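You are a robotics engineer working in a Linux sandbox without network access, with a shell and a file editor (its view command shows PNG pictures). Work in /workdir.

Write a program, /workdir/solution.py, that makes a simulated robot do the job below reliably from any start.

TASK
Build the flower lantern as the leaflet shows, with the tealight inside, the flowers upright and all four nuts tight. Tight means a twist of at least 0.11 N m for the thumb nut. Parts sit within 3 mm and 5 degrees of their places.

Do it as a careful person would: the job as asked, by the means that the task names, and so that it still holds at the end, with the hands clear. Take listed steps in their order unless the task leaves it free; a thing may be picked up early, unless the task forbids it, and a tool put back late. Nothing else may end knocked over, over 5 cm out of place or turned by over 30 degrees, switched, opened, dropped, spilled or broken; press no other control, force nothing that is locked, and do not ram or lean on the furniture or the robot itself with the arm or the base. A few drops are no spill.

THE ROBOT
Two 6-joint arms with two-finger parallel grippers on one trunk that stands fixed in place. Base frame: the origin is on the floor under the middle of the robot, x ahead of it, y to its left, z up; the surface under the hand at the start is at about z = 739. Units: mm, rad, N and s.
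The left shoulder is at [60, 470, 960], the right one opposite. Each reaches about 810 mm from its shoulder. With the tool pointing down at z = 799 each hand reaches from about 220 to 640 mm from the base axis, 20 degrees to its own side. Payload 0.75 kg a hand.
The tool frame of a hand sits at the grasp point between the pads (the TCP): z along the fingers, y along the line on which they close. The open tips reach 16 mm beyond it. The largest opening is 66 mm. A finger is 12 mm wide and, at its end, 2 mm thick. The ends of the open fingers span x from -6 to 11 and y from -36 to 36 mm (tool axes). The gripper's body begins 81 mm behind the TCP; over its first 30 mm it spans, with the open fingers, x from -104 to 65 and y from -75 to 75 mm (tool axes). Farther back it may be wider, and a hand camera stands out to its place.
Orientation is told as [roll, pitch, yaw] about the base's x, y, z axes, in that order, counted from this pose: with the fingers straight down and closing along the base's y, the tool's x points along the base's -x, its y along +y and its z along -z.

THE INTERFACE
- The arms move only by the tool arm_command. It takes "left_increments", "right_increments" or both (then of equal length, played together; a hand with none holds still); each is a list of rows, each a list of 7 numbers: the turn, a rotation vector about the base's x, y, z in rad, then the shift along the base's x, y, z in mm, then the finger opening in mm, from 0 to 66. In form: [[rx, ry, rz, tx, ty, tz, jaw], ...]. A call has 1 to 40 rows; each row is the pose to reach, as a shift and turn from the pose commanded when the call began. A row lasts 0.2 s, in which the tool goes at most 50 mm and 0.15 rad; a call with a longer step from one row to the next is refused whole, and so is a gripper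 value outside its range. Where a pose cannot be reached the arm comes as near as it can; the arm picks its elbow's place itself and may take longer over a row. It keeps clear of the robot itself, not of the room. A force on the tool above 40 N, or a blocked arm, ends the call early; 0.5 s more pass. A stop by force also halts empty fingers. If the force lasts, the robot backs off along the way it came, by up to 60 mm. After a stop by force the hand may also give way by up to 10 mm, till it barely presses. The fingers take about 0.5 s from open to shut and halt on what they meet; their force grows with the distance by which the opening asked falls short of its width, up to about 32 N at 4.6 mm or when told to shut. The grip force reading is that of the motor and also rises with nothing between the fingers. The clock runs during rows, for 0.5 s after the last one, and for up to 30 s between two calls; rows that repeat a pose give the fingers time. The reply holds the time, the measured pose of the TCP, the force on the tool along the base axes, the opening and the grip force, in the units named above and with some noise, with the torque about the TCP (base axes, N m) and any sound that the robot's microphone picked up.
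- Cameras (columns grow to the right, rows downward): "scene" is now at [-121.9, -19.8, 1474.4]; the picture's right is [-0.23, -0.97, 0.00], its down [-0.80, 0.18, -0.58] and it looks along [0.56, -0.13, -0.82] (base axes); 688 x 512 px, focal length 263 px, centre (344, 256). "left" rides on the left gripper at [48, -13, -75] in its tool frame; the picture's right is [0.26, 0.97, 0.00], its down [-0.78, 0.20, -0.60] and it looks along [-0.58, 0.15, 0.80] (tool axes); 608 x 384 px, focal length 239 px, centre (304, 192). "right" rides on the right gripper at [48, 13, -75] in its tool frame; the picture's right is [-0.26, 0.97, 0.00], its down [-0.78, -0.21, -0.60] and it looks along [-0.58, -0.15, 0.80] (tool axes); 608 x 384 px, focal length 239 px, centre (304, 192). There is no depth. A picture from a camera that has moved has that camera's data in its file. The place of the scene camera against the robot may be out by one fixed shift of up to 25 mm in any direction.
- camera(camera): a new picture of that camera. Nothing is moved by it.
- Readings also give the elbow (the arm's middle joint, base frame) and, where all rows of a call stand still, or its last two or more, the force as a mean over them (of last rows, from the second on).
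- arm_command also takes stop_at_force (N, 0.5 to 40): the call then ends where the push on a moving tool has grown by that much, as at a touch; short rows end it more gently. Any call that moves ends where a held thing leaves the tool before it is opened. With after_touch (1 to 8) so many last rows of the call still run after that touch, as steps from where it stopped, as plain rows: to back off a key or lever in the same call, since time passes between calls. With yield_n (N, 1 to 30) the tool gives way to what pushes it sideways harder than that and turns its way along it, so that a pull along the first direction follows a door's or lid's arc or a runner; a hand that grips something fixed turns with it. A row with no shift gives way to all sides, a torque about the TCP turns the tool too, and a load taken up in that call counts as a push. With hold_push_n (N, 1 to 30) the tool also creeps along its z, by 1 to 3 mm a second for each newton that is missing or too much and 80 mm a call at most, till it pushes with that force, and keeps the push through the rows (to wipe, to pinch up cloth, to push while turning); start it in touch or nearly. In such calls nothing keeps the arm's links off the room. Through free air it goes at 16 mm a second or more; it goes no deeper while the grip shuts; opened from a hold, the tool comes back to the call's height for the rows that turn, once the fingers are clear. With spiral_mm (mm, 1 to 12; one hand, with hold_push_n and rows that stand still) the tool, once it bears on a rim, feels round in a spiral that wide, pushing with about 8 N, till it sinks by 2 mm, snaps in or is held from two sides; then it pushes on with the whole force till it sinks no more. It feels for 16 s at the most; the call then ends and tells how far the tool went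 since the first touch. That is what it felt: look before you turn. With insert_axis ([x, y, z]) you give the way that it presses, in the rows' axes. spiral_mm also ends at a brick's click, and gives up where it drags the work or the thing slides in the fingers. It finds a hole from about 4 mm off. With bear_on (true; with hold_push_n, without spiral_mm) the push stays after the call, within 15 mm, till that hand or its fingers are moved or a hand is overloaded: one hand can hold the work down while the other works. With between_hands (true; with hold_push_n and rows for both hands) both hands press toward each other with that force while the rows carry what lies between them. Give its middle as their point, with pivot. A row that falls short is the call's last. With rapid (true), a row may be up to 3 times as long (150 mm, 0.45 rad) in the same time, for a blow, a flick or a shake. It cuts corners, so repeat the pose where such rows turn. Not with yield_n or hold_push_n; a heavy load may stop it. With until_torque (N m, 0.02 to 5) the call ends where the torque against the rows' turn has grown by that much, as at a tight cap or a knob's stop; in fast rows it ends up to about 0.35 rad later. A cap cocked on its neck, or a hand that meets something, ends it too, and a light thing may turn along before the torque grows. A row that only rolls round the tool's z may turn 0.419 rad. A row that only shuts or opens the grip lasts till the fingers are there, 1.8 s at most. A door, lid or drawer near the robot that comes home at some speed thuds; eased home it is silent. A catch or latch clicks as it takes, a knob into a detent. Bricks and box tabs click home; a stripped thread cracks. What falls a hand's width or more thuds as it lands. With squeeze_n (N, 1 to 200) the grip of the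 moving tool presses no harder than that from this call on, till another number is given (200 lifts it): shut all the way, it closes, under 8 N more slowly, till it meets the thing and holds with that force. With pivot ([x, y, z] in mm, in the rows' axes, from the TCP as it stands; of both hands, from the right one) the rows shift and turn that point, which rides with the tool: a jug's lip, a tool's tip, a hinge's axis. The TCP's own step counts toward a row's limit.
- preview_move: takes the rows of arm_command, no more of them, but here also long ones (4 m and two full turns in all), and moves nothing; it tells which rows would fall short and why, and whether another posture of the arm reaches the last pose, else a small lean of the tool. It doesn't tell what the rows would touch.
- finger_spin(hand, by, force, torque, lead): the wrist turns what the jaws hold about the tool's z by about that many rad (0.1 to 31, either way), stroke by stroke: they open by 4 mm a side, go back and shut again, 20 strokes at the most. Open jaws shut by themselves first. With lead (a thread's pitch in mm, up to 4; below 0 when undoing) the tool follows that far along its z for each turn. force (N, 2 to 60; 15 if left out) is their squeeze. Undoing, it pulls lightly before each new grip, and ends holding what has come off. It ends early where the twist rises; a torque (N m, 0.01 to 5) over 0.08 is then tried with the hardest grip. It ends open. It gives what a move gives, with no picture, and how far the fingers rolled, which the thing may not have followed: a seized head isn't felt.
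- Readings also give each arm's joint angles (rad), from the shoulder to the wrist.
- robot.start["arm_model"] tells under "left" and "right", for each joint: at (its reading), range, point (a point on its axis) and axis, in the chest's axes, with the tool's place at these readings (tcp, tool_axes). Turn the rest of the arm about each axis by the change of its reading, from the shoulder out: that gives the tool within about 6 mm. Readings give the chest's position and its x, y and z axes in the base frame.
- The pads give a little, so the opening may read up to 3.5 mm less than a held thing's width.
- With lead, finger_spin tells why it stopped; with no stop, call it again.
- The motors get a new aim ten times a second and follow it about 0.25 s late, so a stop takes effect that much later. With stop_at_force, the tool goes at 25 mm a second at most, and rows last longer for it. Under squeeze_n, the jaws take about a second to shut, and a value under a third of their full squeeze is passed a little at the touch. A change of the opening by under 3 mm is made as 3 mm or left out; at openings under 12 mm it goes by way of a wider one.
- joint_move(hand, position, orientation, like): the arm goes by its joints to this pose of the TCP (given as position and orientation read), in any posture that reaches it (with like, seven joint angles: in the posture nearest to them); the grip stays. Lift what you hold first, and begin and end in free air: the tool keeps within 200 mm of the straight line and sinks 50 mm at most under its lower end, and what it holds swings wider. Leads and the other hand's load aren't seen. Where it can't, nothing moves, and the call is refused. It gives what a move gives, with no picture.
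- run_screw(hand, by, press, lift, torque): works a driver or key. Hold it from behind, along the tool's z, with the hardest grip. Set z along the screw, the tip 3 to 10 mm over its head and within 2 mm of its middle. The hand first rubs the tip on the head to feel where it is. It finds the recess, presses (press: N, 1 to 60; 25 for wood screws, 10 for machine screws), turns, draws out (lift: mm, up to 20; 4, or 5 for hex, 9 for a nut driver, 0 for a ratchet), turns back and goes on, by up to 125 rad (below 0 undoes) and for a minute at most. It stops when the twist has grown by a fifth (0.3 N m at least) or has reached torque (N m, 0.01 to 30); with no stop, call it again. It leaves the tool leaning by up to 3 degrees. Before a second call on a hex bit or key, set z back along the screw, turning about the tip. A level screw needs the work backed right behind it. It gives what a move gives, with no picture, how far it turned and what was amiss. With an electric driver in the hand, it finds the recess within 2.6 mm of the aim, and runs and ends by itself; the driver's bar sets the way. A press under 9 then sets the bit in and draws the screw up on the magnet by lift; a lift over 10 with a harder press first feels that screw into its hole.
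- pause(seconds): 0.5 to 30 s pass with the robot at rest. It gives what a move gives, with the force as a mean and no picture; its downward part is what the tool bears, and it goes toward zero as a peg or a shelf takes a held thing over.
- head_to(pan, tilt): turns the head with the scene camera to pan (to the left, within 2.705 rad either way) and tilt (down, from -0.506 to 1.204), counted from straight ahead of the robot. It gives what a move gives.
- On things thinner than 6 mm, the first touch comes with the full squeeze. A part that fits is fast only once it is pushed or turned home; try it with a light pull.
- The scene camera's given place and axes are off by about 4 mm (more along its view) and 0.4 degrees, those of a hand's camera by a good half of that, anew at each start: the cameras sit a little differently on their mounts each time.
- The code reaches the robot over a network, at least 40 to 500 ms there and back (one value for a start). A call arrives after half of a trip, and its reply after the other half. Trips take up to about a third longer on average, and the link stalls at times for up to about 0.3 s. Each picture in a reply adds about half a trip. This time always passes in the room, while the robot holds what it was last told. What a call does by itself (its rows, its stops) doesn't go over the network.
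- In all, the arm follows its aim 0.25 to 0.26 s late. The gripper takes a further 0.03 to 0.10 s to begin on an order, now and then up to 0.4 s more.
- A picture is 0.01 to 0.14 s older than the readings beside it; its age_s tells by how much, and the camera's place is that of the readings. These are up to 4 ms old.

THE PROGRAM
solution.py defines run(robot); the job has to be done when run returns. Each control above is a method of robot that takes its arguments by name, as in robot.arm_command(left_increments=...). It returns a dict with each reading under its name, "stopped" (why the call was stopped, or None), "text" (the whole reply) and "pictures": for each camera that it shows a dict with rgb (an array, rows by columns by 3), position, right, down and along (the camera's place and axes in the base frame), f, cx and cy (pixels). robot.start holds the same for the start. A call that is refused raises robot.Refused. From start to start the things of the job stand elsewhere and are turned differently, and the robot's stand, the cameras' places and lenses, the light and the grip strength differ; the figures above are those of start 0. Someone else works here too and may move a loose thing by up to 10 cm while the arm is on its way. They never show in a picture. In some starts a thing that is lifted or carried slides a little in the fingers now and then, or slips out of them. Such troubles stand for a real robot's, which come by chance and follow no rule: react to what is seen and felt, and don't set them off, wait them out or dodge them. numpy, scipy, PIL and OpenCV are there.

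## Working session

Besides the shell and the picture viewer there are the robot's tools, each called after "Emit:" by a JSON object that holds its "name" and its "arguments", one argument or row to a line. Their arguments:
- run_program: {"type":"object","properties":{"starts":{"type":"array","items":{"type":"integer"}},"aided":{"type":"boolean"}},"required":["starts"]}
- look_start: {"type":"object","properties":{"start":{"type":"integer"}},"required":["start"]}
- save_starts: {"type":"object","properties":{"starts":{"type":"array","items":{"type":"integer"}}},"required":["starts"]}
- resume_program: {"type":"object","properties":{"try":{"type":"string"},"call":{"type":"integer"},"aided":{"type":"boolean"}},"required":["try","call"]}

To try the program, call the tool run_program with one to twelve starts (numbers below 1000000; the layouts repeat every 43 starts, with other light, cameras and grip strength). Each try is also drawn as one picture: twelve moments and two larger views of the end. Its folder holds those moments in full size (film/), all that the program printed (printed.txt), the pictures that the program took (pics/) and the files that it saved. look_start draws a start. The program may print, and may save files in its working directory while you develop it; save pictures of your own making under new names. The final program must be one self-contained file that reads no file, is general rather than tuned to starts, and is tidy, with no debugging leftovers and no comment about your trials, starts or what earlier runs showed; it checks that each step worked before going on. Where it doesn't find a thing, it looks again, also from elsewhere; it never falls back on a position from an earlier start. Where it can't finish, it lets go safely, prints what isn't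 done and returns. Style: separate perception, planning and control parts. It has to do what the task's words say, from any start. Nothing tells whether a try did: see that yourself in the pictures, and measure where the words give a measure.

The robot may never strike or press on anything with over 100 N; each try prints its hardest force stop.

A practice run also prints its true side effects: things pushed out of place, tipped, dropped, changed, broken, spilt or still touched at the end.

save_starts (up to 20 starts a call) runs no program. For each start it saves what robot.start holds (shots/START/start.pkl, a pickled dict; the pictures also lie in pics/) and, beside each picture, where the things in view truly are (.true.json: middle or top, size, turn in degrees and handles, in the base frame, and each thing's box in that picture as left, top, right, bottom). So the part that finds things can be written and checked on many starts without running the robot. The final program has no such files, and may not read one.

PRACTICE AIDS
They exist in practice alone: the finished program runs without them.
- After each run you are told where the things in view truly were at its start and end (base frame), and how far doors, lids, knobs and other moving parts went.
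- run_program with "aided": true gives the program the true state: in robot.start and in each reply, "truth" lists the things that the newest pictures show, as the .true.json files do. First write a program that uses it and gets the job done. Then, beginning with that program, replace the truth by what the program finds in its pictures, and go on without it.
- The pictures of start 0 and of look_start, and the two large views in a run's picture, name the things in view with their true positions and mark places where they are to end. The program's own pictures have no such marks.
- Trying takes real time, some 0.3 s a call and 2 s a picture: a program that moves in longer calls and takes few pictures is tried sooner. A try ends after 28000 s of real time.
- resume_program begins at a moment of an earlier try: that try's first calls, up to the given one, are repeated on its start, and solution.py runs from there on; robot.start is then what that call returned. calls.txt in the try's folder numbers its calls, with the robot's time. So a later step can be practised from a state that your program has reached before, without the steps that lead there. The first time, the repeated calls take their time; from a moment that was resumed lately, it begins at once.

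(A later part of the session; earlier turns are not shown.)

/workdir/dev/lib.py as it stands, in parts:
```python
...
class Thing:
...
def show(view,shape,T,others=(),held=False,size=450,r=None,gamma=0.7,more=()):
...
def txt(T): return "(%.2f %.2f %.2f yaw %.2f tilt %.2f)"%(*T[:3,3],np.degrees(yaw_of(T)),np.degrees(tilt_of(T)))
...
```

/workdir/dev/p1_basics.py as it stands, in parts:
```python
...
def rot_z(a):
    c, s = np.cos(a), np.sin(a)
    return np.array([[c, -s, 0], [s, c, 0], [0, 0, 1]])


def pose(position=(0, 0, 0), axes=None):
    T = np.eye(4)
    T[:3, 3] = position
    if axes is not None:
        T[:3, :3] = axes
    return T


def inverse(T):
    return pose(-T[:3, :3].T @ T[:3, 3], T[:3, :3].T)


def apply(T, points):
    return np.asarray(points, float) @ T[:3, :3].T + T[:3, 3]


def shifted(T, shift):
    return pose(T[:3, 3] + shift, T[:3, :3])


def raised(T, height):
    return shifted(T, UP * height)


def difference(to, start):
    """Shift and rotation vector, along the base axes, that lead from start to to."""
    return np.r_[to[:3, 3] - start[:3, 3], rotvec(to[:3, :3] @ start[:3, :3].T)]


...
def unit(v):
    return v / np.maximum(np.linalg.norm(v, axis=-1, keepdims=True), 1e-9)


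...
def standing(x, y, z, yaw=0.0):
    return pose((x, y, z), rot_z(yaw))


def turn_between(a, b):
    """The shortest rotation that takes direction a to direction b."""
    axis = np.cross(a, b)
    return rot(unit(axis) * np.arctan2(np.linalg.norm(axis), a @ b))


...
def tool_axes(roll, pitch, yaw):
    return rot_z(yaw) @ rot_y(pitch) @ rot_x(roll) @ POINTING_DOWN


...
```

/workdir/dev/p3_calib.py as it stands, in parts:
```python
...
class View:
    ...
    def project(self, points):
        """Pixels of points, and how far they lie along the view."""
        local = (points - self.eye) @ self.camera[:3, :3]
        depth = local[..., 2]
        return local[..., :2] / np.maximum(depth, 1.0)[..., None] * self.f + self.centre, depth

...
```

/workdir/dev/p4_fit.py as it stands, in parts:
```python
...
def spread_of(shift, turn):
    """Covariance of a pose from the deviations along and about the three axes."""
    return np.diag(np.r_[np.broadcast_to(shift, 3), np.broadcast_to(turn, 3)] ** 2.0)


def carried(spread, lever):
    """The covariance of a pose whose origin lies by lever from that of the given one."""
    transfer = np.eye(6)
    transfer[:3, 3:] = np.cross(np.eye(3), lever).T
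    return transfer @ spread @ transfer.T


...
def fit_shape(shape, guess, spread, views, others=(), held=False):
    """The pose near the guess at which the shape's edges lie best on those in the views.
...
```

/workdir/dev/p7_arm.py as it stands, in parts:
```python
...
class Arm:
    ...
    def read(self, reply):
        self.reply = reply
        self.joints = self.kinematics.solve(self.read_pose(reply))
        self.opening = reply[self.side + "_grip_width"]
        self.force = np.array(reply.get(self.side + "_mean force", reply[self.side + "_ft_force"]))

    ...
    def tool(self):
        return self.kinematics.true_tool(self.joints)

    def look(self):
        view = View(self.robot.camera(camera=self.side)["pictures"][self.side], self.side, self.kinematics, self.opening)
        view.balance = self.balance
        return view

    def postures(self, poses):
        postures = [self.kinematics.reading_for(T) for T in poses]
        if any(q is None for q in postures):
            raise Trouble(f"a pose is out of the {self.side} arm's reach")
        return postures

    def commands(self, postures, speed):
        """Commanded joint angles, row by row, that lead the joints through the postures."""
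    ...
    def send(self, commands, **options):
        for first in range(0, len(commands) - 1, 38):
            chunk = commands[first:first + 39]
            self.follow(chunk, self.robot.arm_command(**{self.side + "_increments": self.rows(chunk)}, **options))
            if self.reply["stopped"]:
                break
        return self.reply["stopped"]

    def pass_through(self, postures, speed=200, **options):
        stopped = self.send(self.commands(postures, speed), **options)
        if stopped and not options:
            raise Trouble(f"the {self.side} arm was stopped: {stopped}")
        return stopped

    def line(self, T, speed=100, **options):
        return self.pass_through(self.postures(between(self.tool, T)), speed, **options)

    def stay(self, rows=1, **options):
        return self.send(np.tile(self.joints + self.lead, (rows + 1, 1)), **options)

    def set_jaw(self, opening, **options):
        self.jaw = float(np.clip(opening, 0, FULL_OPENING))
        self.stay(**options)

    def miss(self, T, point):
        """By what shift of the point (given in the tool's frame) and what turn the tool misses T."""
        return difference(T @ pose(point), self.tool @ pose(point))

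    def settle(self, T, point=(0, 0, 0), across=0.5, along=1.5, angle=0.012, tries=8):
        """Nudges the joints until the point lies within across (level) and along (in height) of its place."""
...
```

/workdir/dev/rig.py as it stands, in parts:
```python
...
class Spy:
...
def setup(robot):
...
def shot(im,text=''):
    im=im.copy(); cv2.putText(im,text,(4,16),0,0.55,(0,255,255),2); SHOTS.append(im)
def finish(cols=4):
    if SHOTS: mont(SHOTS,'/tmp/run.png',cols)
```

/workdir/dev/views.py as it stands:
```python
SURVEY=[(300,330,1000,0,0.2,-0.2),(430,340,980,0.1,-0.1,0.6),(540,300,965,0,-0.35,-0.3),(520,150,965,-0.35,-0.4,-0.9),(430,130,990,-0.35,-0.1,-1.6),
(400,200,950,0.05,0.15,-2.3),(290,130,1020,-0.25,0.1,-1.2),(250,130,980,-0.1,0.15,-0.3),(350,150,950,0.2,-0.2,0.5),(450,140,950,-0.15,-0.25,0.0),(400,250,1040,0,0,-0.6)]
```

```bash
cd /workdir; cat >> dev/rig.py <<'E'
def look_from(side,eye,target,roll):
    s=SIDES[side]; d=unit(np.array([-0.25,0.067*s,0.96])); R0=tool_axes(0,0,roll)
    R=turn_between(R0@d,unit(np.array(target,float)-eye))@R0
    return pose(eye-R@np.array([48,-13*s,-75.]),R)
def fly(arm,T,**k): arm.pass_through(arm.postures([T]),**k)
def crop(v,c,r=45,size=450):
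    p,d=v.project(np.array(c,float)); rp=r*v.f/d; s=size/2/rp; M=np.array([[s,0,size/2-p[0]*s],[0,s,size/2-p[1]*s]])
    im=cv2.warpAffine(v.rgb[...,::-1].copy(),M,(size,size),flags=cv2.INTER_CUBIC); return ((im[::-1,::-1]/255.)**0.7*255).astype(np.uint8)
def mm(d): return (d*[1,1,1,1e3,1e3,1e3]).round(2)
def grip_of(point,yaw,tilt,x=2.0):
    """tool pose in the part's frame"""
    return pose(point,tool_axes(0,-tilt,yaw))@pose((-x,0,0))
E
cat > solution.py <<'E'
exec(open('/workdir/dev/rig.py').read())
def run(robot):
    robot=Spy(robot)
    try: body(robot)
    finally: finish(); pickle.dump(robot.log,open('log.pkl','wb'))
def body(robot):
    A=setup(robot); L,R=A['left'],A['right']; r=np.radians
    B=standing(307,-18,750.4,r(-99)); 
    tip=apply(B,ROD_PLACES+UP*ROD_TOP); k=np.argmax(tip[:,1]); print(tip[k])
    fly(R,look_from('right',tip[k]+[20,-170,130],tip[k],1.2))
    P=standing(400,183,750.4); G=grip_of((0,0,83),0,0)
    fly(L,raised(P@G,110)); L.line(raised(P@G,45)); v=L.look()
    f=fit_shape(POST,P,spread_of([3,3,.4],[.003,.003,.05]),[v]); P=f.pose; print('post',txt(P),f.support)
    L.jaw=40; L.line(raised(P@G,15)); L.line(P@G); print(L.settle(P@G,across=1.0,tries=4),mm(L.miss(P@G,(0,0,0))))
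    L.set_jaw(0); print('width',L.opening,L.reply['left_grasp_force'],mm(L.miss(P@G,(0,0,0))))
    H=inverse(L.tool)@P
    L.line(raised(L.tool,130)); v=L.look()
    sp=carried(spread_of([1.5,1.5,1],[.01,.03,.02]),H[:3,3])
    f=fit_shape(POST,H,sp,[v],held=True); print('held',mm(difference(f.pose,H)),f.support,f.seen,mm(np.sqrt(np.diag(f.spread)))); H=f.pose
    shot(show(v,POST,H,held=True),'held'); shot(cv2.resize(v.rgb[...,::-1],(450,284)))
    seat=B@pose(ROD_PLACES[k]+UP*ROD_TOP,rot_z(np.pi/2))
    fly(L,raised(seat@inverse(H),30)); v=L.look(); w=R.look()
    held=Thing(POST,L.tool@H)
    f=fit_shape(BASE,B,spread_of([2,2,.5],[.003,.003,.02]),[v],[held]); print('base L',txt(f.pose),f.support,f.seen); B=f.pose
    f=fit_shape(BASE,B,spread_of([2,2,.5],[.003,.003,.02]),[w],[held]); print('base R',txt(f.pose),f.support,f.seen); BR=f.pose
    shot(show(v,BASE,B,[held],more=[(POST,H,True)]),'over')
    f=fit_shape(POST,H,sp,[v],held=True); print('held again',mm(difference(f.pose,H)),f.support)
    seat=B@pose(ROD_PLACES[k]+UP*ROD_TOP,rot_z(np.pi/2)); goal=seat@inverse(H)
    def observe(tag):
        w=R.look(); f=fit_shape(POST,L.tool@H,spread_of(1.5,.01),[w]); 
        print('   R sees post rel. rod',(inverse(BR@pose(ROD_PLACES[k]+UP*ROD_TOP))@f.pose)[:3,3],'L thinks',(inverse(B@pose(ROD_PLACES[k]+UP*ROD_TOP))@L.tool@H)[:3,3],f.support)
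        shot(crop(w,seat[:3,3]+UP*10,35),tag)
    for off in [(0,0),(1.5,0),(0,-2.5),(-2,2)]:
        g=shifted(goal,[*off,0])
        L.line(raised(g,10)); L.line(raised(g,3),speed=20); L.settle(raised(g,3),H[:3,3],across=0.8,tries=3)
        print('off',off,mm(L.miss(goal,H[:3,3])),L.force); 
        if off==(0,0): observe('before')
        t=robot.t if robot.t else L.reply['t']
        L.stay(2,hold_push_n=4,spiral_mm=4,insert_axis=[0,0,-1]); print(L.reply['t']-t,L.reply['text'][-420:] if off==(0,0) else L.reply['stopped']); print('  after',mm(L.miss(goal,H[:3,3])),L.force)
        observe('after %s'%(off,))
        L.line(raised(L.tool,max(0,goal[2,3]-L.tool[2,3])+20)); v=L.look()
        f=fit_shape(POST,H,sp,[v],held=True); print('  slip',mm(difference(f.pose,H)),f.support); H=f.pose; goal=seat@inverse(H)
E
```

```text
(no output)
```

Emit:
{"name": "run_program", "arguments": {
  "starts": [3],
  "aided": true
}}

```text
start 3: the program ran to its end; ended at 98 s after 48 calls; force stops 0; side effects: ln post3 is still touched; picture: runs/013_start3/film.png
truly, at the start (base frame, mm): lantern base middle [307.0, -18.0, 809.0], turned -99.0 degrees; battery tealight middle [523.0, 37.0, 769.0], turned 12.0 degrees; lantern roof middle [302.0, 166.0, 771.0], turned -19.0 degrees; grooved post middle [475.0, 255.0, 796.0], turned -90.0 degrees; flower pane middle [445.0, -140.0, 793.0], turned 0.0 degrees; grooved post middle [475.0, 183.0, 796.0], turned -90.0 degrees; flower pane middle [445.0, -196.0, 793.0], turned 0.0 degrees; grooved post middle [400.0, 255.0, 796.0], turned -90.0 degrees; flower pane middle [445.0, -252.0, 793.0], turned 0.0 degrees; grooved post middle [400.0, 183.0, 796.0], turned -90.0 degrees; flower pane middle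 [445.0, -308.0, 793.0], turned 0.0 degrees; thumb nut middle [337.0, -199.0, 756.0], turned -39.0 degrees; thumb nut middle [433.0, -44.0, 756.0], turned 175.0 degrees; thumb nut middle [536.0, -246.0, 752.0], turned -30.0 degrees; lantern making board middle [375.0, -20.0, 752.0], turned -90.0 degrees; grey silicone mat middle [478.0, -3.0, 741.0], turned 180.0 degrees
truly, at the end (base frame, mm): lantern base middle [295.0, -4.0, 809.0], turned -94.0 degrees; battery tealight middle [523.0, 37.0, 769.0], turned 12.0 degrees; lantern roof middle [302.0, 166.0, 771.0], turned -19.0 degrees; grooved post middle [475.0, 255.0, 796.0], turned -90.0 degrees; grooved post middle [475.0, 183.0, 796.0], turned -90.0 degrees; flower pane middle [445.0, -196.0, 793.0], turned 0.0 degrees; grooved post middle [400.0, 255.0, 796.0], turned -90.0 degrees; flower pane middle [445.0, -252.0, 793.0], turned 0.0 degrees; grooved post middle [268.0, 35.0, 914.0], turned -100.0 degrees; flower pane middle [444.0, -308.0, 793.0], turned 0.0 degrees; thumb nut middle [337.0, -199.0, 756.0], turned -39.0 degrees; thumb nut middle [433.0, -44.0, 756.0], turned 175.0 degrees; lantern making board middle [375.0, -20.0, 752.0], turned -90.0 degrees; grey silicone mat middle [478.0, -3.0, 741.0], turned 180.0 degrees; lantern leaflet middle [685.0, -60.0, 874.0], turned -90.0 degrees
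[273.75  27.76 869.4 ]
post (400.66 183.63 750.13 yaw 0.42 tilt 0.17) 0.9531937530481436
True [ 0.46  0.71 -0.63 -0.19  0.83 -1.96]
width 17.2 32.9 [ 0.25  0.32 -0.06 -2.17  0.84 -1.89]
held [ -1.77  -0.41   0.86  -0.44 -26.62  -2.8 ] 0.9368417669503243 438.87967408332497 [0.16 0.08 0.34 1.1  2.06 4.47]
base L (307.36 -17.97 750.19 yaw -99.28 tilt 0.14) 0.8955395978724827 1172.94391751872
base R (307.14 -18.97 750.35 yaw -99.02 tilt 0.19) 0.8875026984627373 1233.8962943122892
held again [ 0.13 -0.23  0.05  2.81  1.97  3.6 ] 0.9003682041527197
off (0, 0) [-0.89  1.15 -3.35 -4.7   6.8   2.92] [-3.6  7.4 -2.8]
   R sees post rel. rod [-1.3   0.2   3.35] L thinks [1.   1.07 3.35] 0.7769661299554964
8.0 98]
right_elbow: [158.9, -375.0, 1232.9]
left joints allow a turn about the tool's z of: [3.84, -2.094]
the left tool went since the first touch: [-1.8, 0.5, -40.1]
chest position: [-0.1, -0.2, 960.0]
chest axes: [[1.0, 0.0, 0.0], [0.0, 1.0, 0.0], [0.0, 0.0, 1.0]]
head pan, tilt: [-0.07, 0.902]
stopped in row 2 (left hand): it sank and bears again, or is held from two sides; the commanded pose is now the measured one
  after [  0.32  -0.43  40.38 -37.1    5.5    9.36] [0.28 0.63 4.23]
   R sees post rel. rod [ -3.4   -1.33 -40.52] L thinks [ -0.38  -0.49 -40.38] 0.7670054604999482
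  slip [-0.67 -0.34 -0.14  5.   -8.22  0.2 ] 0.8705002052303624
off (1.5, 0) [-2.77  1.48 -7.05  7.34  1.26  1.22] [-3.9  7.2 -2.1]
15.299999999999997 None
  after [ -3.55  -3.85  67.9  -10.93 -11.75  12.83] [0.54 0.13 4.08]
   R sees post rel. rod [ -7.1    5.38 -67.69] L thinks [ -4.38   2.72 -67.91] 0.7542970067068877
  slip [ -3.76   0.56  -0.69  -6.3  -48.54  -1.26] 0.8387654976217652
off (0, -2.5) [ 0.14  2.13 -3.44  7.98 -1.7   4.11] [ 3.8 -6.8 -0.4]
12.100000000000009 None
  after [-1.57  2.63 58.37 36.19  7.87 21.94] [ 1.34 -2.12  2.64]
   R sees post rel. rod [ -0.35   0.59 -58.55] L thinks [  2.33   1.84 -58.37] 0.751825072293603
  slip [-0.04  0.16 -0.45 -2.91 -3.44 -2.13] 0.8556032381433455
off (-2, 2) [ 1.9  -1.75 -3.95  1.98  3.95  3.31] [ 1.1 -0.9  2.5]
12.799999999999997 None
  after [ 2.41 -3.57 76.31  3.1   5.74 22.11] [ 1.72 -1.28  2.47]
   R sees post rel. rod [ -4.7   -3.53 -77.15] L thinks [ -3.14  -3.14 -76.31] 0.7611520567018705
  slip [-0.42 -0.48 -0.29  5.29 -7.17  6.3 ] 0.8412616102666047
```

View /tmp/run.png

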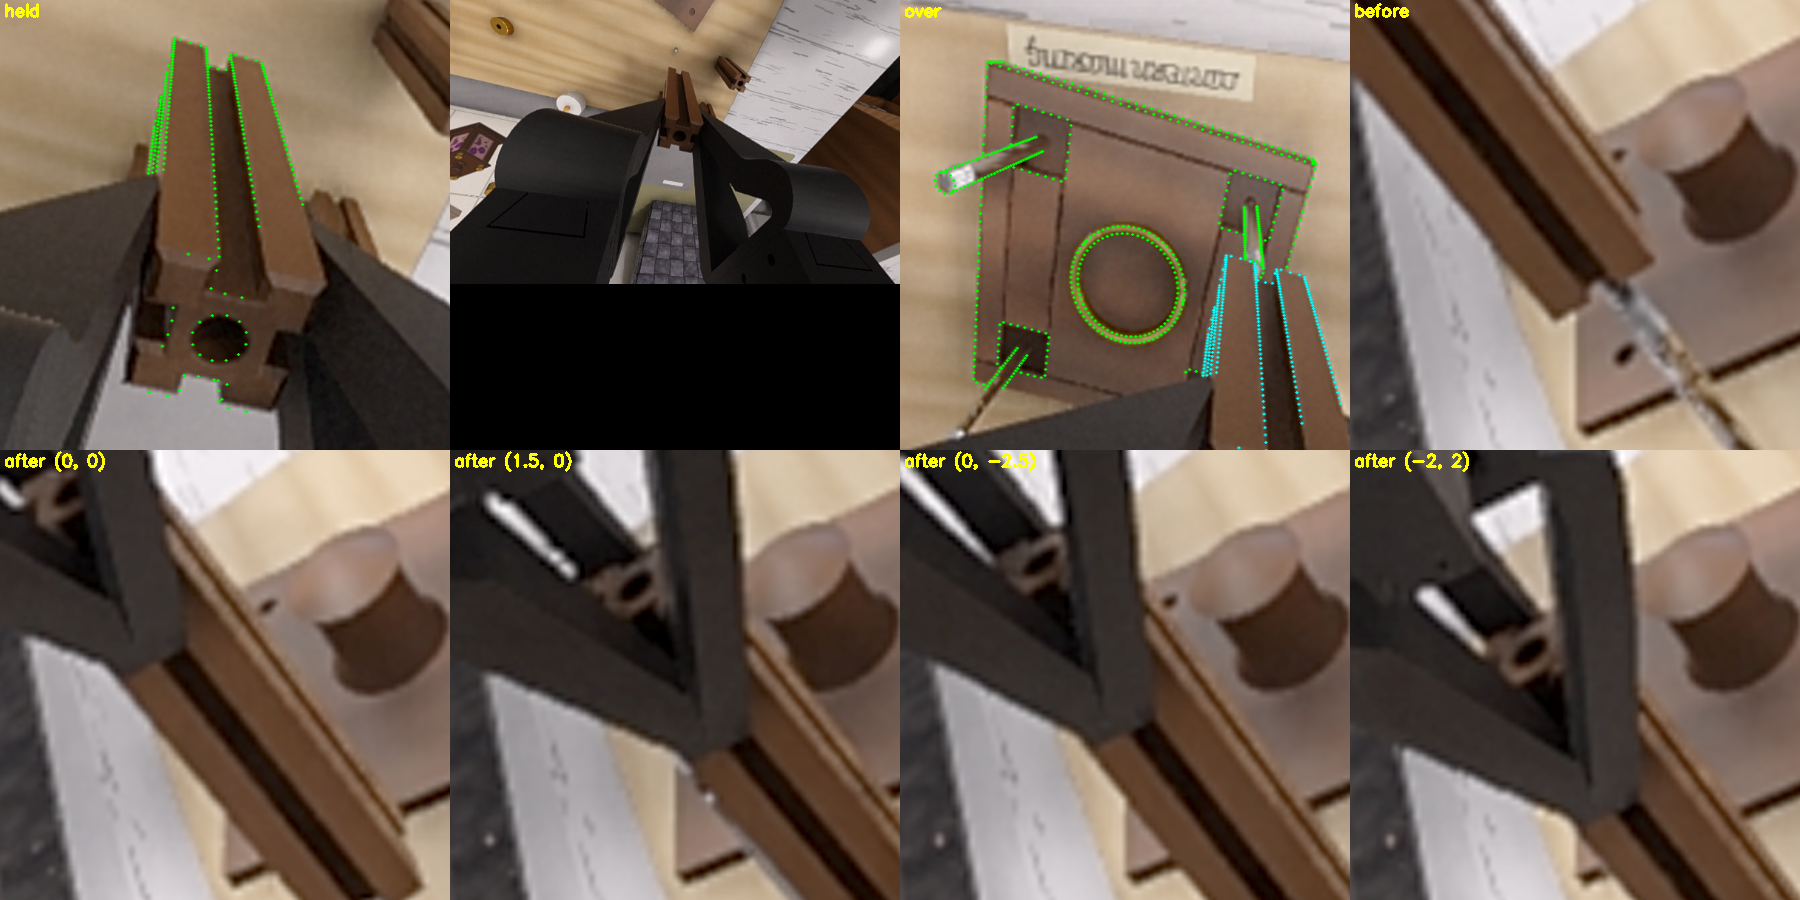

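```bash
cd /workdir; python3 - <<'E'
s=open('/workdir/solution.py').read()
s=s[:s.index("    seat=B@pose(ROD_PLACES[k]+UP*ROD_TOP,rot_z(np.pi/2))\n")]
s+='''    rng=np.random.default_rng(0)
    S=pose(ROD_PLACES[k]+UP*ROD_TOP,rot_z(np.pi/2))
    fly(L,raised(B@S@inverse(H),25))
    for n,rad in enumerate([0,0,0,0.7,0.7,0.7,1.2,1.2,1.2,2,2,2]):
        v=L.look(); w=R.look()
        f=fit_shape(POST,H,carried(spread_of([1,.5,1],[.005,.05,.01]),H[:3,3]),[v],held=True); slip=mm(difference(f.pose,H)); H=f.pose
        held=Thing(POST,L.tool@H); B0=B
        B=fit_shape(BASE,B,spread_of([4,4,.3],[.002,.002,.04]),[v],[held]).pose
        BR=fit_shape(BASE,B,spread_of([2,2,1],[.004,.004,.02]),[w],[held]).pose
        w.camera=B@inverse(BR)@w.camera; w.eye=w.camera[:3,3]
        f2=fit_shape(POST,L.tool@H,spread_of(1.5,.02),[v,w]); H2=inverse(L.tool)@f2.pose
        print(n,'slip',slip,'base moved',mm(difference(B,B0))[[0,1,5]],'joint-single (tool)',mm(difference(H2,H)),'%.2f %.2f'%(f.support,f2.support))
        if n<2: shot(show(w,POST,f2.pose))
        a=rng.uniform(0,7); goal=B@S@inverse(H2); g=shifted(goal,rad*np.array([np.cos(a),np.sin(a),0]))
        L.line(raised(g,10)); L.line(raised(g,3),speed=20); L.settle(raised(g,3),H[:3,3],across=0.6,tries=2)
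        p=H2[:3,3]; print('    above',-mm(L.miss(goal,p))[:3],L.force)
        for z in (-1,-6,-12):
            before=L.tool
            if z==-1: L.line(raised(g,z),speed=15)
            else: L.send(L.commands(L.postures([raised(L.tool,-5)]),15))
            m=-mm(L.miss(goal,p))[:3]; print('      ',z,m,'r=%.2f'%np.hypot(*m[:2]),L.force)
        if n<8: shot(crop(R.look(),(B@S)[:3,3]+UP*10,35),str(n))
        L.line(raised(L.tool,goal[2,3]-L.tool[2,3]+20)); L.line(raised(goal,25))
'''
open('/workdir/solution.py','w').write(s)
E
```

```text
(no output)
```

Emit:
{"name": "run_program", "arguments": {
  "starts": [3],
  "aided": true
}}

```text
start 3: the program ran to its end; ended at 174 s after 148 calls; force stops 0; side effects: ln post3 is still touched; picture: runs/014_start3/film.png
truly, at the start (base frame, mm): lantern base middle [307.0, -18.0, 809.0], turned -99.0 degrees; battery tealight middle [523.0, 37.0, 769.0], turned 12.0 degrees; lantern roof middle [302.0, 166.0, 771.0], turned -19.0 degrees; grooved post middle [475.0, 255.0, 796.0], turned -90.0 degrees; flower pane middle [445.0, -140.0, 793.0], turned 0.0 degrees; grooved post middle [475.0, 183.0, 796.0], turned -90.0 degrees; flower pane middle [445.0, -196.0, 793.0], turned 0.0 degrees; grooved post middle [400.0, 255.0, 796.0], turned -90.0 degrees; flower pane middle [445.0, -252.0, 793.0], turned 0.0 degrees; grooved post middle [400.0, 183.0, 796.0], turned -90.0 degrees; flower pane middle [445.0, -308.0, 793.0], turned 0.0 degrees; thumb nut middle [337.0, -199.0, 756.0], turned -39.0 degrees; thumb nut middle [433.0, -44.0, 756.0], turned 175.0 degrees; thumb nut middle [536.0, -246.0, 752.0], turned -30.0 degrees; lantern making board middle [375.0, -20.0, 752.0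], turned -90.0 degrees; grey silicone mat middle [478.0, -3.0, 741.0], turned 180.0 degrees
truly, at the end (base frame, mm): lantern base middle [304.0, -14.0, 809.0], turned -101.0 degrees; battery tealight middle [523.0, 37.0, 769.0], turned 12.0 degrees; lantern roof middle [302.0, 166.0, 771.0], turned -19.0 degrees; grooved post middle [475.0, 255.0, 796.0], turned -90.0 degrees; grooved post middle [475.0, 183.0, 796.0], turned -90.0 degrees; flower pane middle [445.0, -196.0, 793.0], turned 0.0 degrees; grooved post middle [400.0, 255.0, 796.0], turned -90.0 degrees; flower pane middle [445.0, -252.0, 793.0], turned 0.0 degrees; grooved post middle [273.0, 33.0, 938.0], turned -100.0 degrees; flower pane middle [445.0, -308.0, 793.0], turned 0.0 degrees; thumb nut middle [337.0, -199.0, 756.0], turned -39.0 degrees; thumb nut middle [433.0, -44.0, 756.0], turned 175.0 degrees; lantern making board middle [375.0, -20.0, 752.0], turned -90.0 degrees; grey silicone mat middle [478.0, -3.0, 741.0], turned 180.0 degrees; lantern leaflet middle [685.0, -60.0, 874.0], turned -90.0 degrees
.1 -1.2  1.9]
5 slip [ 0.03  0.55  0.18 -6.3   1.88 -2.89] base moved [-0.02 -0.1   2.04] joint-single (tool) [ 0.48 -0.27 -1.49 -2.13 -3.55  1.74] 0.90 0.81
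    above [0.29 2.56 1.05] [-1.1  3.1 -0.1]
       -1 [-0.39  0.86 -1.86] r=0.94 [ 2.3 -1.1  2.7]
       -6 [-0.58  1.04 -7.15] r=1.19 [ 2.7 -2.3  2.7]
       -12 [ -0.66   1.03 -11.55] r=1.22 [ 1.2 -1.4  2.5]
6 slip [-0.66 -0.54  0.02  6.43 -9.79  1.54] base moved [-0.93  1.48 -1.48] joint-single (tool) [-0.32 -0.15 -1.81 -0.33 -3.73  1.35] 0.90 0.82
    above [ 0.04 -1.68  0.44] [ 1.  -0.3  2.9]
       -1 [ 0.16 -1.62  0.35] r=1.63 [-3.9  8.7 -0.1]
       -6 [ 0.18 -2.18 -5.12] r=2.19 [ 0.8 -1.   2.1]
       -12 [  0.38  -2.53 -10.14] r=2.56 [ 1.3 -0.3  1.9]
7 slip [  0.45   1.62  -0.01 -21.27   7.8    0.25] base moved [-0.32 -0.14  5.5 ] joint-single (tool) [-0.12 -0.24 -0.81 -2.84 -2.75 -3.37] 0.85 0.78
    above [ 1.25 -1.05  2.44] [ 1.  -2.6  1.4]
       -1 [ 1.85 -2.81  2.86] r=3.36 [-3.5  6.1 -1.7]
       -6 [ 1.56 -3.8   0.71] r=4.11 [ 1.1 -2.   8.4]
       -12 [ 2.09 -4.68  0.6 ] r=5.13 [ 1.9 -3.  16.3]
8 slip [ 0.62  0.21 -0.05 -2.72  8.3  -1.21] base moved [0.01 0.19 0.03] joint-single (tool) [ 0.41 -0.06 -2.49 -2.01 -2.2   1.  ] 0.89 0.83
    above [-2.33 -0.17  2.1 ] [-3.1  4.6  3.6]
       -1 [ 0.08 -0.85 -0.31] r=0.85 [-2.2  4.6  0.7]
       -6 [ 0.97 -1.39 -6.6 ] r=1.69 [0.4 0.1 2.7]
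       -12 [  0.74  -0.95 -11.17] r=1.20 [ 0.6 -1.   2.5]
9 slip [ 0.15 -0.47 -0.37  4.82  0.18  4.62] base moved [ 0.07 -0.77  1.7 ] joint-single (tool) [ 0.58 -0.34 -1.68 -1.74 -4.69 -2.82] 0.90 0.83
    above [ 1.02  0.25 -0.52] [ 2.5 -5.8  0. ]
       -1 [ 1.28  0.43 -0.55] r=1.35 [ 3.5 -6.4  0.4]
       -6 [ 2.    0.66 -3.57] r=2.11 [-2.3  1.1 -0.2]
       -12 [ 2.27  1.04 -6.06] r=2.50 [-1.1  1.   2.3]
10 slip [ 0.7  -0.53 -0.08  6.7   8.64  4.45] base moved [  0.52   0.51 -10.42] joint-single (tool) [ 0.21 -0.3  -1.73 -1.98 -4.24 -5.78] 0.90 0.81
    above [ 1.44 -0.89  1.53] [-0.6  0.2  1.8]
       -1 [ 1.53 -1.44  1.27] r=2.10 [-2.3  4.4  4.1]
       -6 [ 2.44 -1.72  0.2 ] r=2.99 [ 0.2  0.8 11. ]
       -12 [  2.38  -0.77 -10.24] r=2.50 [-0.4 -0.5  2.2]
11 slip [ 1.6   0.62  0.32 -5.83 25.5  -9.24] base moved [ 0.09  0.21 -1.38] joint-single (tool) [ 0.53 -0.45 -1.91 -0.97 -3.4   2.9 ] 0.90 0.82
    above [1.95 0.14 1.1 ] [0.1 0.2 1.2]
       -1 [ 1.2  -0.38 -1.14] r=1.26 [ 1.  -2.1  2.2]
       -6 [ 1.38 -0.19 -4.94] r=1.39 [ 0.3 -0.7  2. ]
       -12 [ 1.42 -0.35 -9.85] r=1.46 [ 0.1 -1.5  2.9]
```

```bash
cd /workdir; cat runs/014_start3/printed.txt
```

```text
[273.75  27.76 869.4 ]
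post (400.53 183.45 750.19 yaw 0.31 tilt 0.16) 0.9535815606450722
True [ 0.71  0.55 -0.65  4.06  4.63 -3.48]
width 17.2 32.9 [ 1.16  0.81  0.2   5.95  0.48 -3.58]
held [ -2.27  -1.03   0.06   1.56 -31.35  -5.69] 0.9661869413052231 428.1581983275622 [0.16 0.08 0.33 1.08 2.09 4.49]
0 slip [ 0.07  0.01 -0.05 -0.19  0.79 -2.56] base moved [ 0.19  0.02 -6.68] joint-single (tool) [ 0.29 -0.52 -0.76  0.04  0.84  1.08] 0.90 0.79
    above [-0.3  -0.13  0.59] [0.6 0.2 2. ]
       -1 [ 0.37  0.25 -1.81] r=0.45 [ 3.9 -6.7  0.9]
       -6 [ 0.54  0.63 -5.9 ] r=0.83 [ 0. -2.  2.]
       -12 [  0.65   0.73 -10.39] r=0.98 [ 0.2 -0.7  0.9]
1 slip [ 0.06 -0.21  0.08  2.6   0.72  3.7 ] base moved [ 0.12  0.62 -5.  ] joint-single (tool) [-0.34  0.26 -1.61  1.25 -0.75 -2.22] 0.90 0.79
    above [0.06 1.58 0.08] [-1.   3.5 -0.3]
       -1 [ 0.17 -0.15  0.2 ] r=0.23 [ 3.2 -5.9  1.5]
       -6 [-0.49  0.2  -6.36] r=0.53 [-0.8  0.1  2.1]
       -12 [ -0.09   1.09 -12.91] r=1.09 [ 1.8 -2.7  2.7]
2 slip [-0.12 -0.41 -0.35  3.88 -4.48  5.  ] base moved [-1.58  1.12 -7.21] joint-single (tool) [ 0.5  -0.12 -0.95 -1.33  0.16 -1.04] 0.92 0.80
    above [0.15 0.45 4.28] [0.1 0.4 1.6]
       -1 [1.09 0.88 0.05] r=1.40 [ 0.3 -1.6  1.9]
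       -6 [ 0.79  0.5  -4.15] r=0.93 [ 0.7 -1.1  2.3]
       -12 [  0.24   0.82 -10.22] r=0.85 [ 0.2 -0.3  1.7]
3 slip [-0.2   0.32  0.08 -3.17 -1.38 -6.63] base moved [ 0.14  0.12 -1.41] joint-single (tool) [ 0.72 -0.28 -1.01 -1.13  0.18  4.57] 0.91 0.81
    above [1.8  1.53 2.93] [-0.4 -0.2  1.7]
       -1 [-0.31  0.79 -1.88] r=0.85 [ 0.9 -2.5  3. ]
       -6 [-0.39  0.87 -6.87] r=0.95 [ 1.3 -2.   2.9]
       -12 [ -1.14   1.   -11.89] r=1.52 [ 1.8 -1.7  2.2]
4 slip [-0.72 -0.41  1.05  4.46 -9.92  6.75] base moved [-0.46  0.59 -6.27] joint-single (tool) [ 0.11 -0.49 -0.91 -0.   -1.37  0.19] 0.91 0.81
    above [-0.08  0.39  1.35] [-0.2  0.8  0.5]
       -1 [-0.2  -2.01 -1.34] r=2.02 [ 3.6 -5.4  1.5]
       -6 [-0.29 -1.52 -8.01] r=1.55 [-2.4  2.6 -0.4]
       -12 [  0.15  -1.72 -10.81] r=1.73 [ 0.1 -1.2  1.9]
5 slip [ 0.03  0.55  0.18 -6.3   1.88 -2.89] base moved [-0.02 -0.1   2.04] joint-single (tool) [ 0.48 -0.27 -1.49 -2.13 -3.55  1.74] 0.90 0.81
    above [0.29 2.56 1.05] [-1.1  3.1 -0.1]
       -1 [-0.39  0.86 -1.86] r=0.94 [ 2.3 -1.1  2.7]
       -6 [-0.58  1.04 -7.15] r=1.19 [ 2.7 -2.3  2.7]
       -12 [ -0.66   1.03 -11.55] r=1.22 [ 1.2 -1.4  2.5]
6 slip [-0.66 -0.54  0.02  6.43 -9.79  1.54] base moved [-0.93  1.48 -1.48] joint-single (tool) [-0.32 -0.15 -1.81 -0.33 -3.73  1.35] 0.90 0.82
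    above [ 0.04 -1.68  0.44] [ 1.  -0.3  2.9]
       -1 [ 0.16 -1.62  0.35] r=1.63 [-3.9  8.7 -0.1]
       -6 [ 0.18 -2.18 -5.12] r=2.19 [ 0.8 -1.   2.1]
       -12 [  0.38  -2.53 -10.14] r=2.56 [ 1.3 -0.3  1.9]
7 slip [  0.45   1.62  -0.01 -21.27   7.8    0.25] base moved [-0.32 -0.14  5.5 ] joint-single (tool) [-0.12 -0.24 -0.81 -2.84 -2.75 -3.37] 0.85 0.78
    above [ 1.25 -1.05  2.44] [ 1.  -2.6  1.4]
       -1 [ 1.85 -2.81  2.86] r=3.36 [-3.5  6.1 -1.7]
       -6 [ 1.56 -3.8   0.71] r=4.11 [ 1.1 -2.   8.4]
       -12 [ 2.09 -4.68  0.6 ] r=5.13 [ 1.9 -3.  16.3]
8 slip [ 0.62  0.21 -0.05 -2.72  8.3  -1.21] base moved [0.01 0.19 0.03] joint-single (tool) [ 0.41 -0.06 -2.49 -2.01 -2.2   1.  ] 0.89 0.83
    above [-2.33 -0.17  2.1 ] [-3.1  4.6  3.6]
       -1 [ 0.08 -0.85 -0.31] r=0.85 [-2.2  4.6  0.7]
       -6 [ 0.97 -1.39 -6.6 ] r=1.69 [0.4 0.1 2.7]
       -12 [  0.74  -0.95 -11.17] r=1.20 [ 0.6 -1.   2.5]
9 slip [ 0.15 -0.47 -0.37  4.82  0.18  4.62] base moved [ 0.07 -0.77  1.7 ] joint-single (tool) [ 0.58 -0.34 -1.68 -1.74 -4.69 -2.82] 0.90 0.83
    above [ 1.02  0.25 -0.52] [ 2.5 -5.8  0. ]
       -1 [ 1.28  0.43 -0.55] r=1.35 [ 3.5 -6.4  0.4]
       -6 [ 2.    0.66 -3.57] r=2.11 [-2.3  1.1 -0.2]
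       -12 [ 2.27  1.04 -6.06] r=2.50 [-1.1  1.   2.3]
10 slip [ 0.7  -0.53 -0.08  6.7   8.64  4.45] base moved [  0.52   0.51 -10.42] joint-single (tool) [ 0.21 -0.3  -1.73 -1.98 -4.24 -5.78] 0.90 0.81
    above [ 1.44 -0.89  1.53] [-0.6  0.2  1.8]
       -1 [ 1.53 -1.44  1.27] r=2.10 [-2.3  4.4  4.1]
       -6 [ 2.44 -1.72  0.2 ] r=2.99 [ 0.2  0.8 11. ]
       -12 [  2.38  -0.77 -10.24] r=2.50 [-0.4 -0.5  2.2]
11 slip [ 1.6   0.62  0.32 -5.83 25.5  -9.24] base moved [ 0.09  0.21 -1.38] joint-single (tool) [ 0.53 -0.45 -1.91 -0.97 -3.4   2.9 ] 0.90 0.82
    above [1.95 0.14 1.1 ] [0.1 0.2 1.2]
       -1 [ 1.2  -0.38 -1.14] r=1.26 [ 1.  -2.1  2.2]
       -6 [ 1.38 -0.19 -4.94] r=1.39 [ 0.3 -0.7  2. ]
       -12 [ 1.42 -0.35 -9.85] r=1.46 [ 0.1 -1.5  2.9]
```

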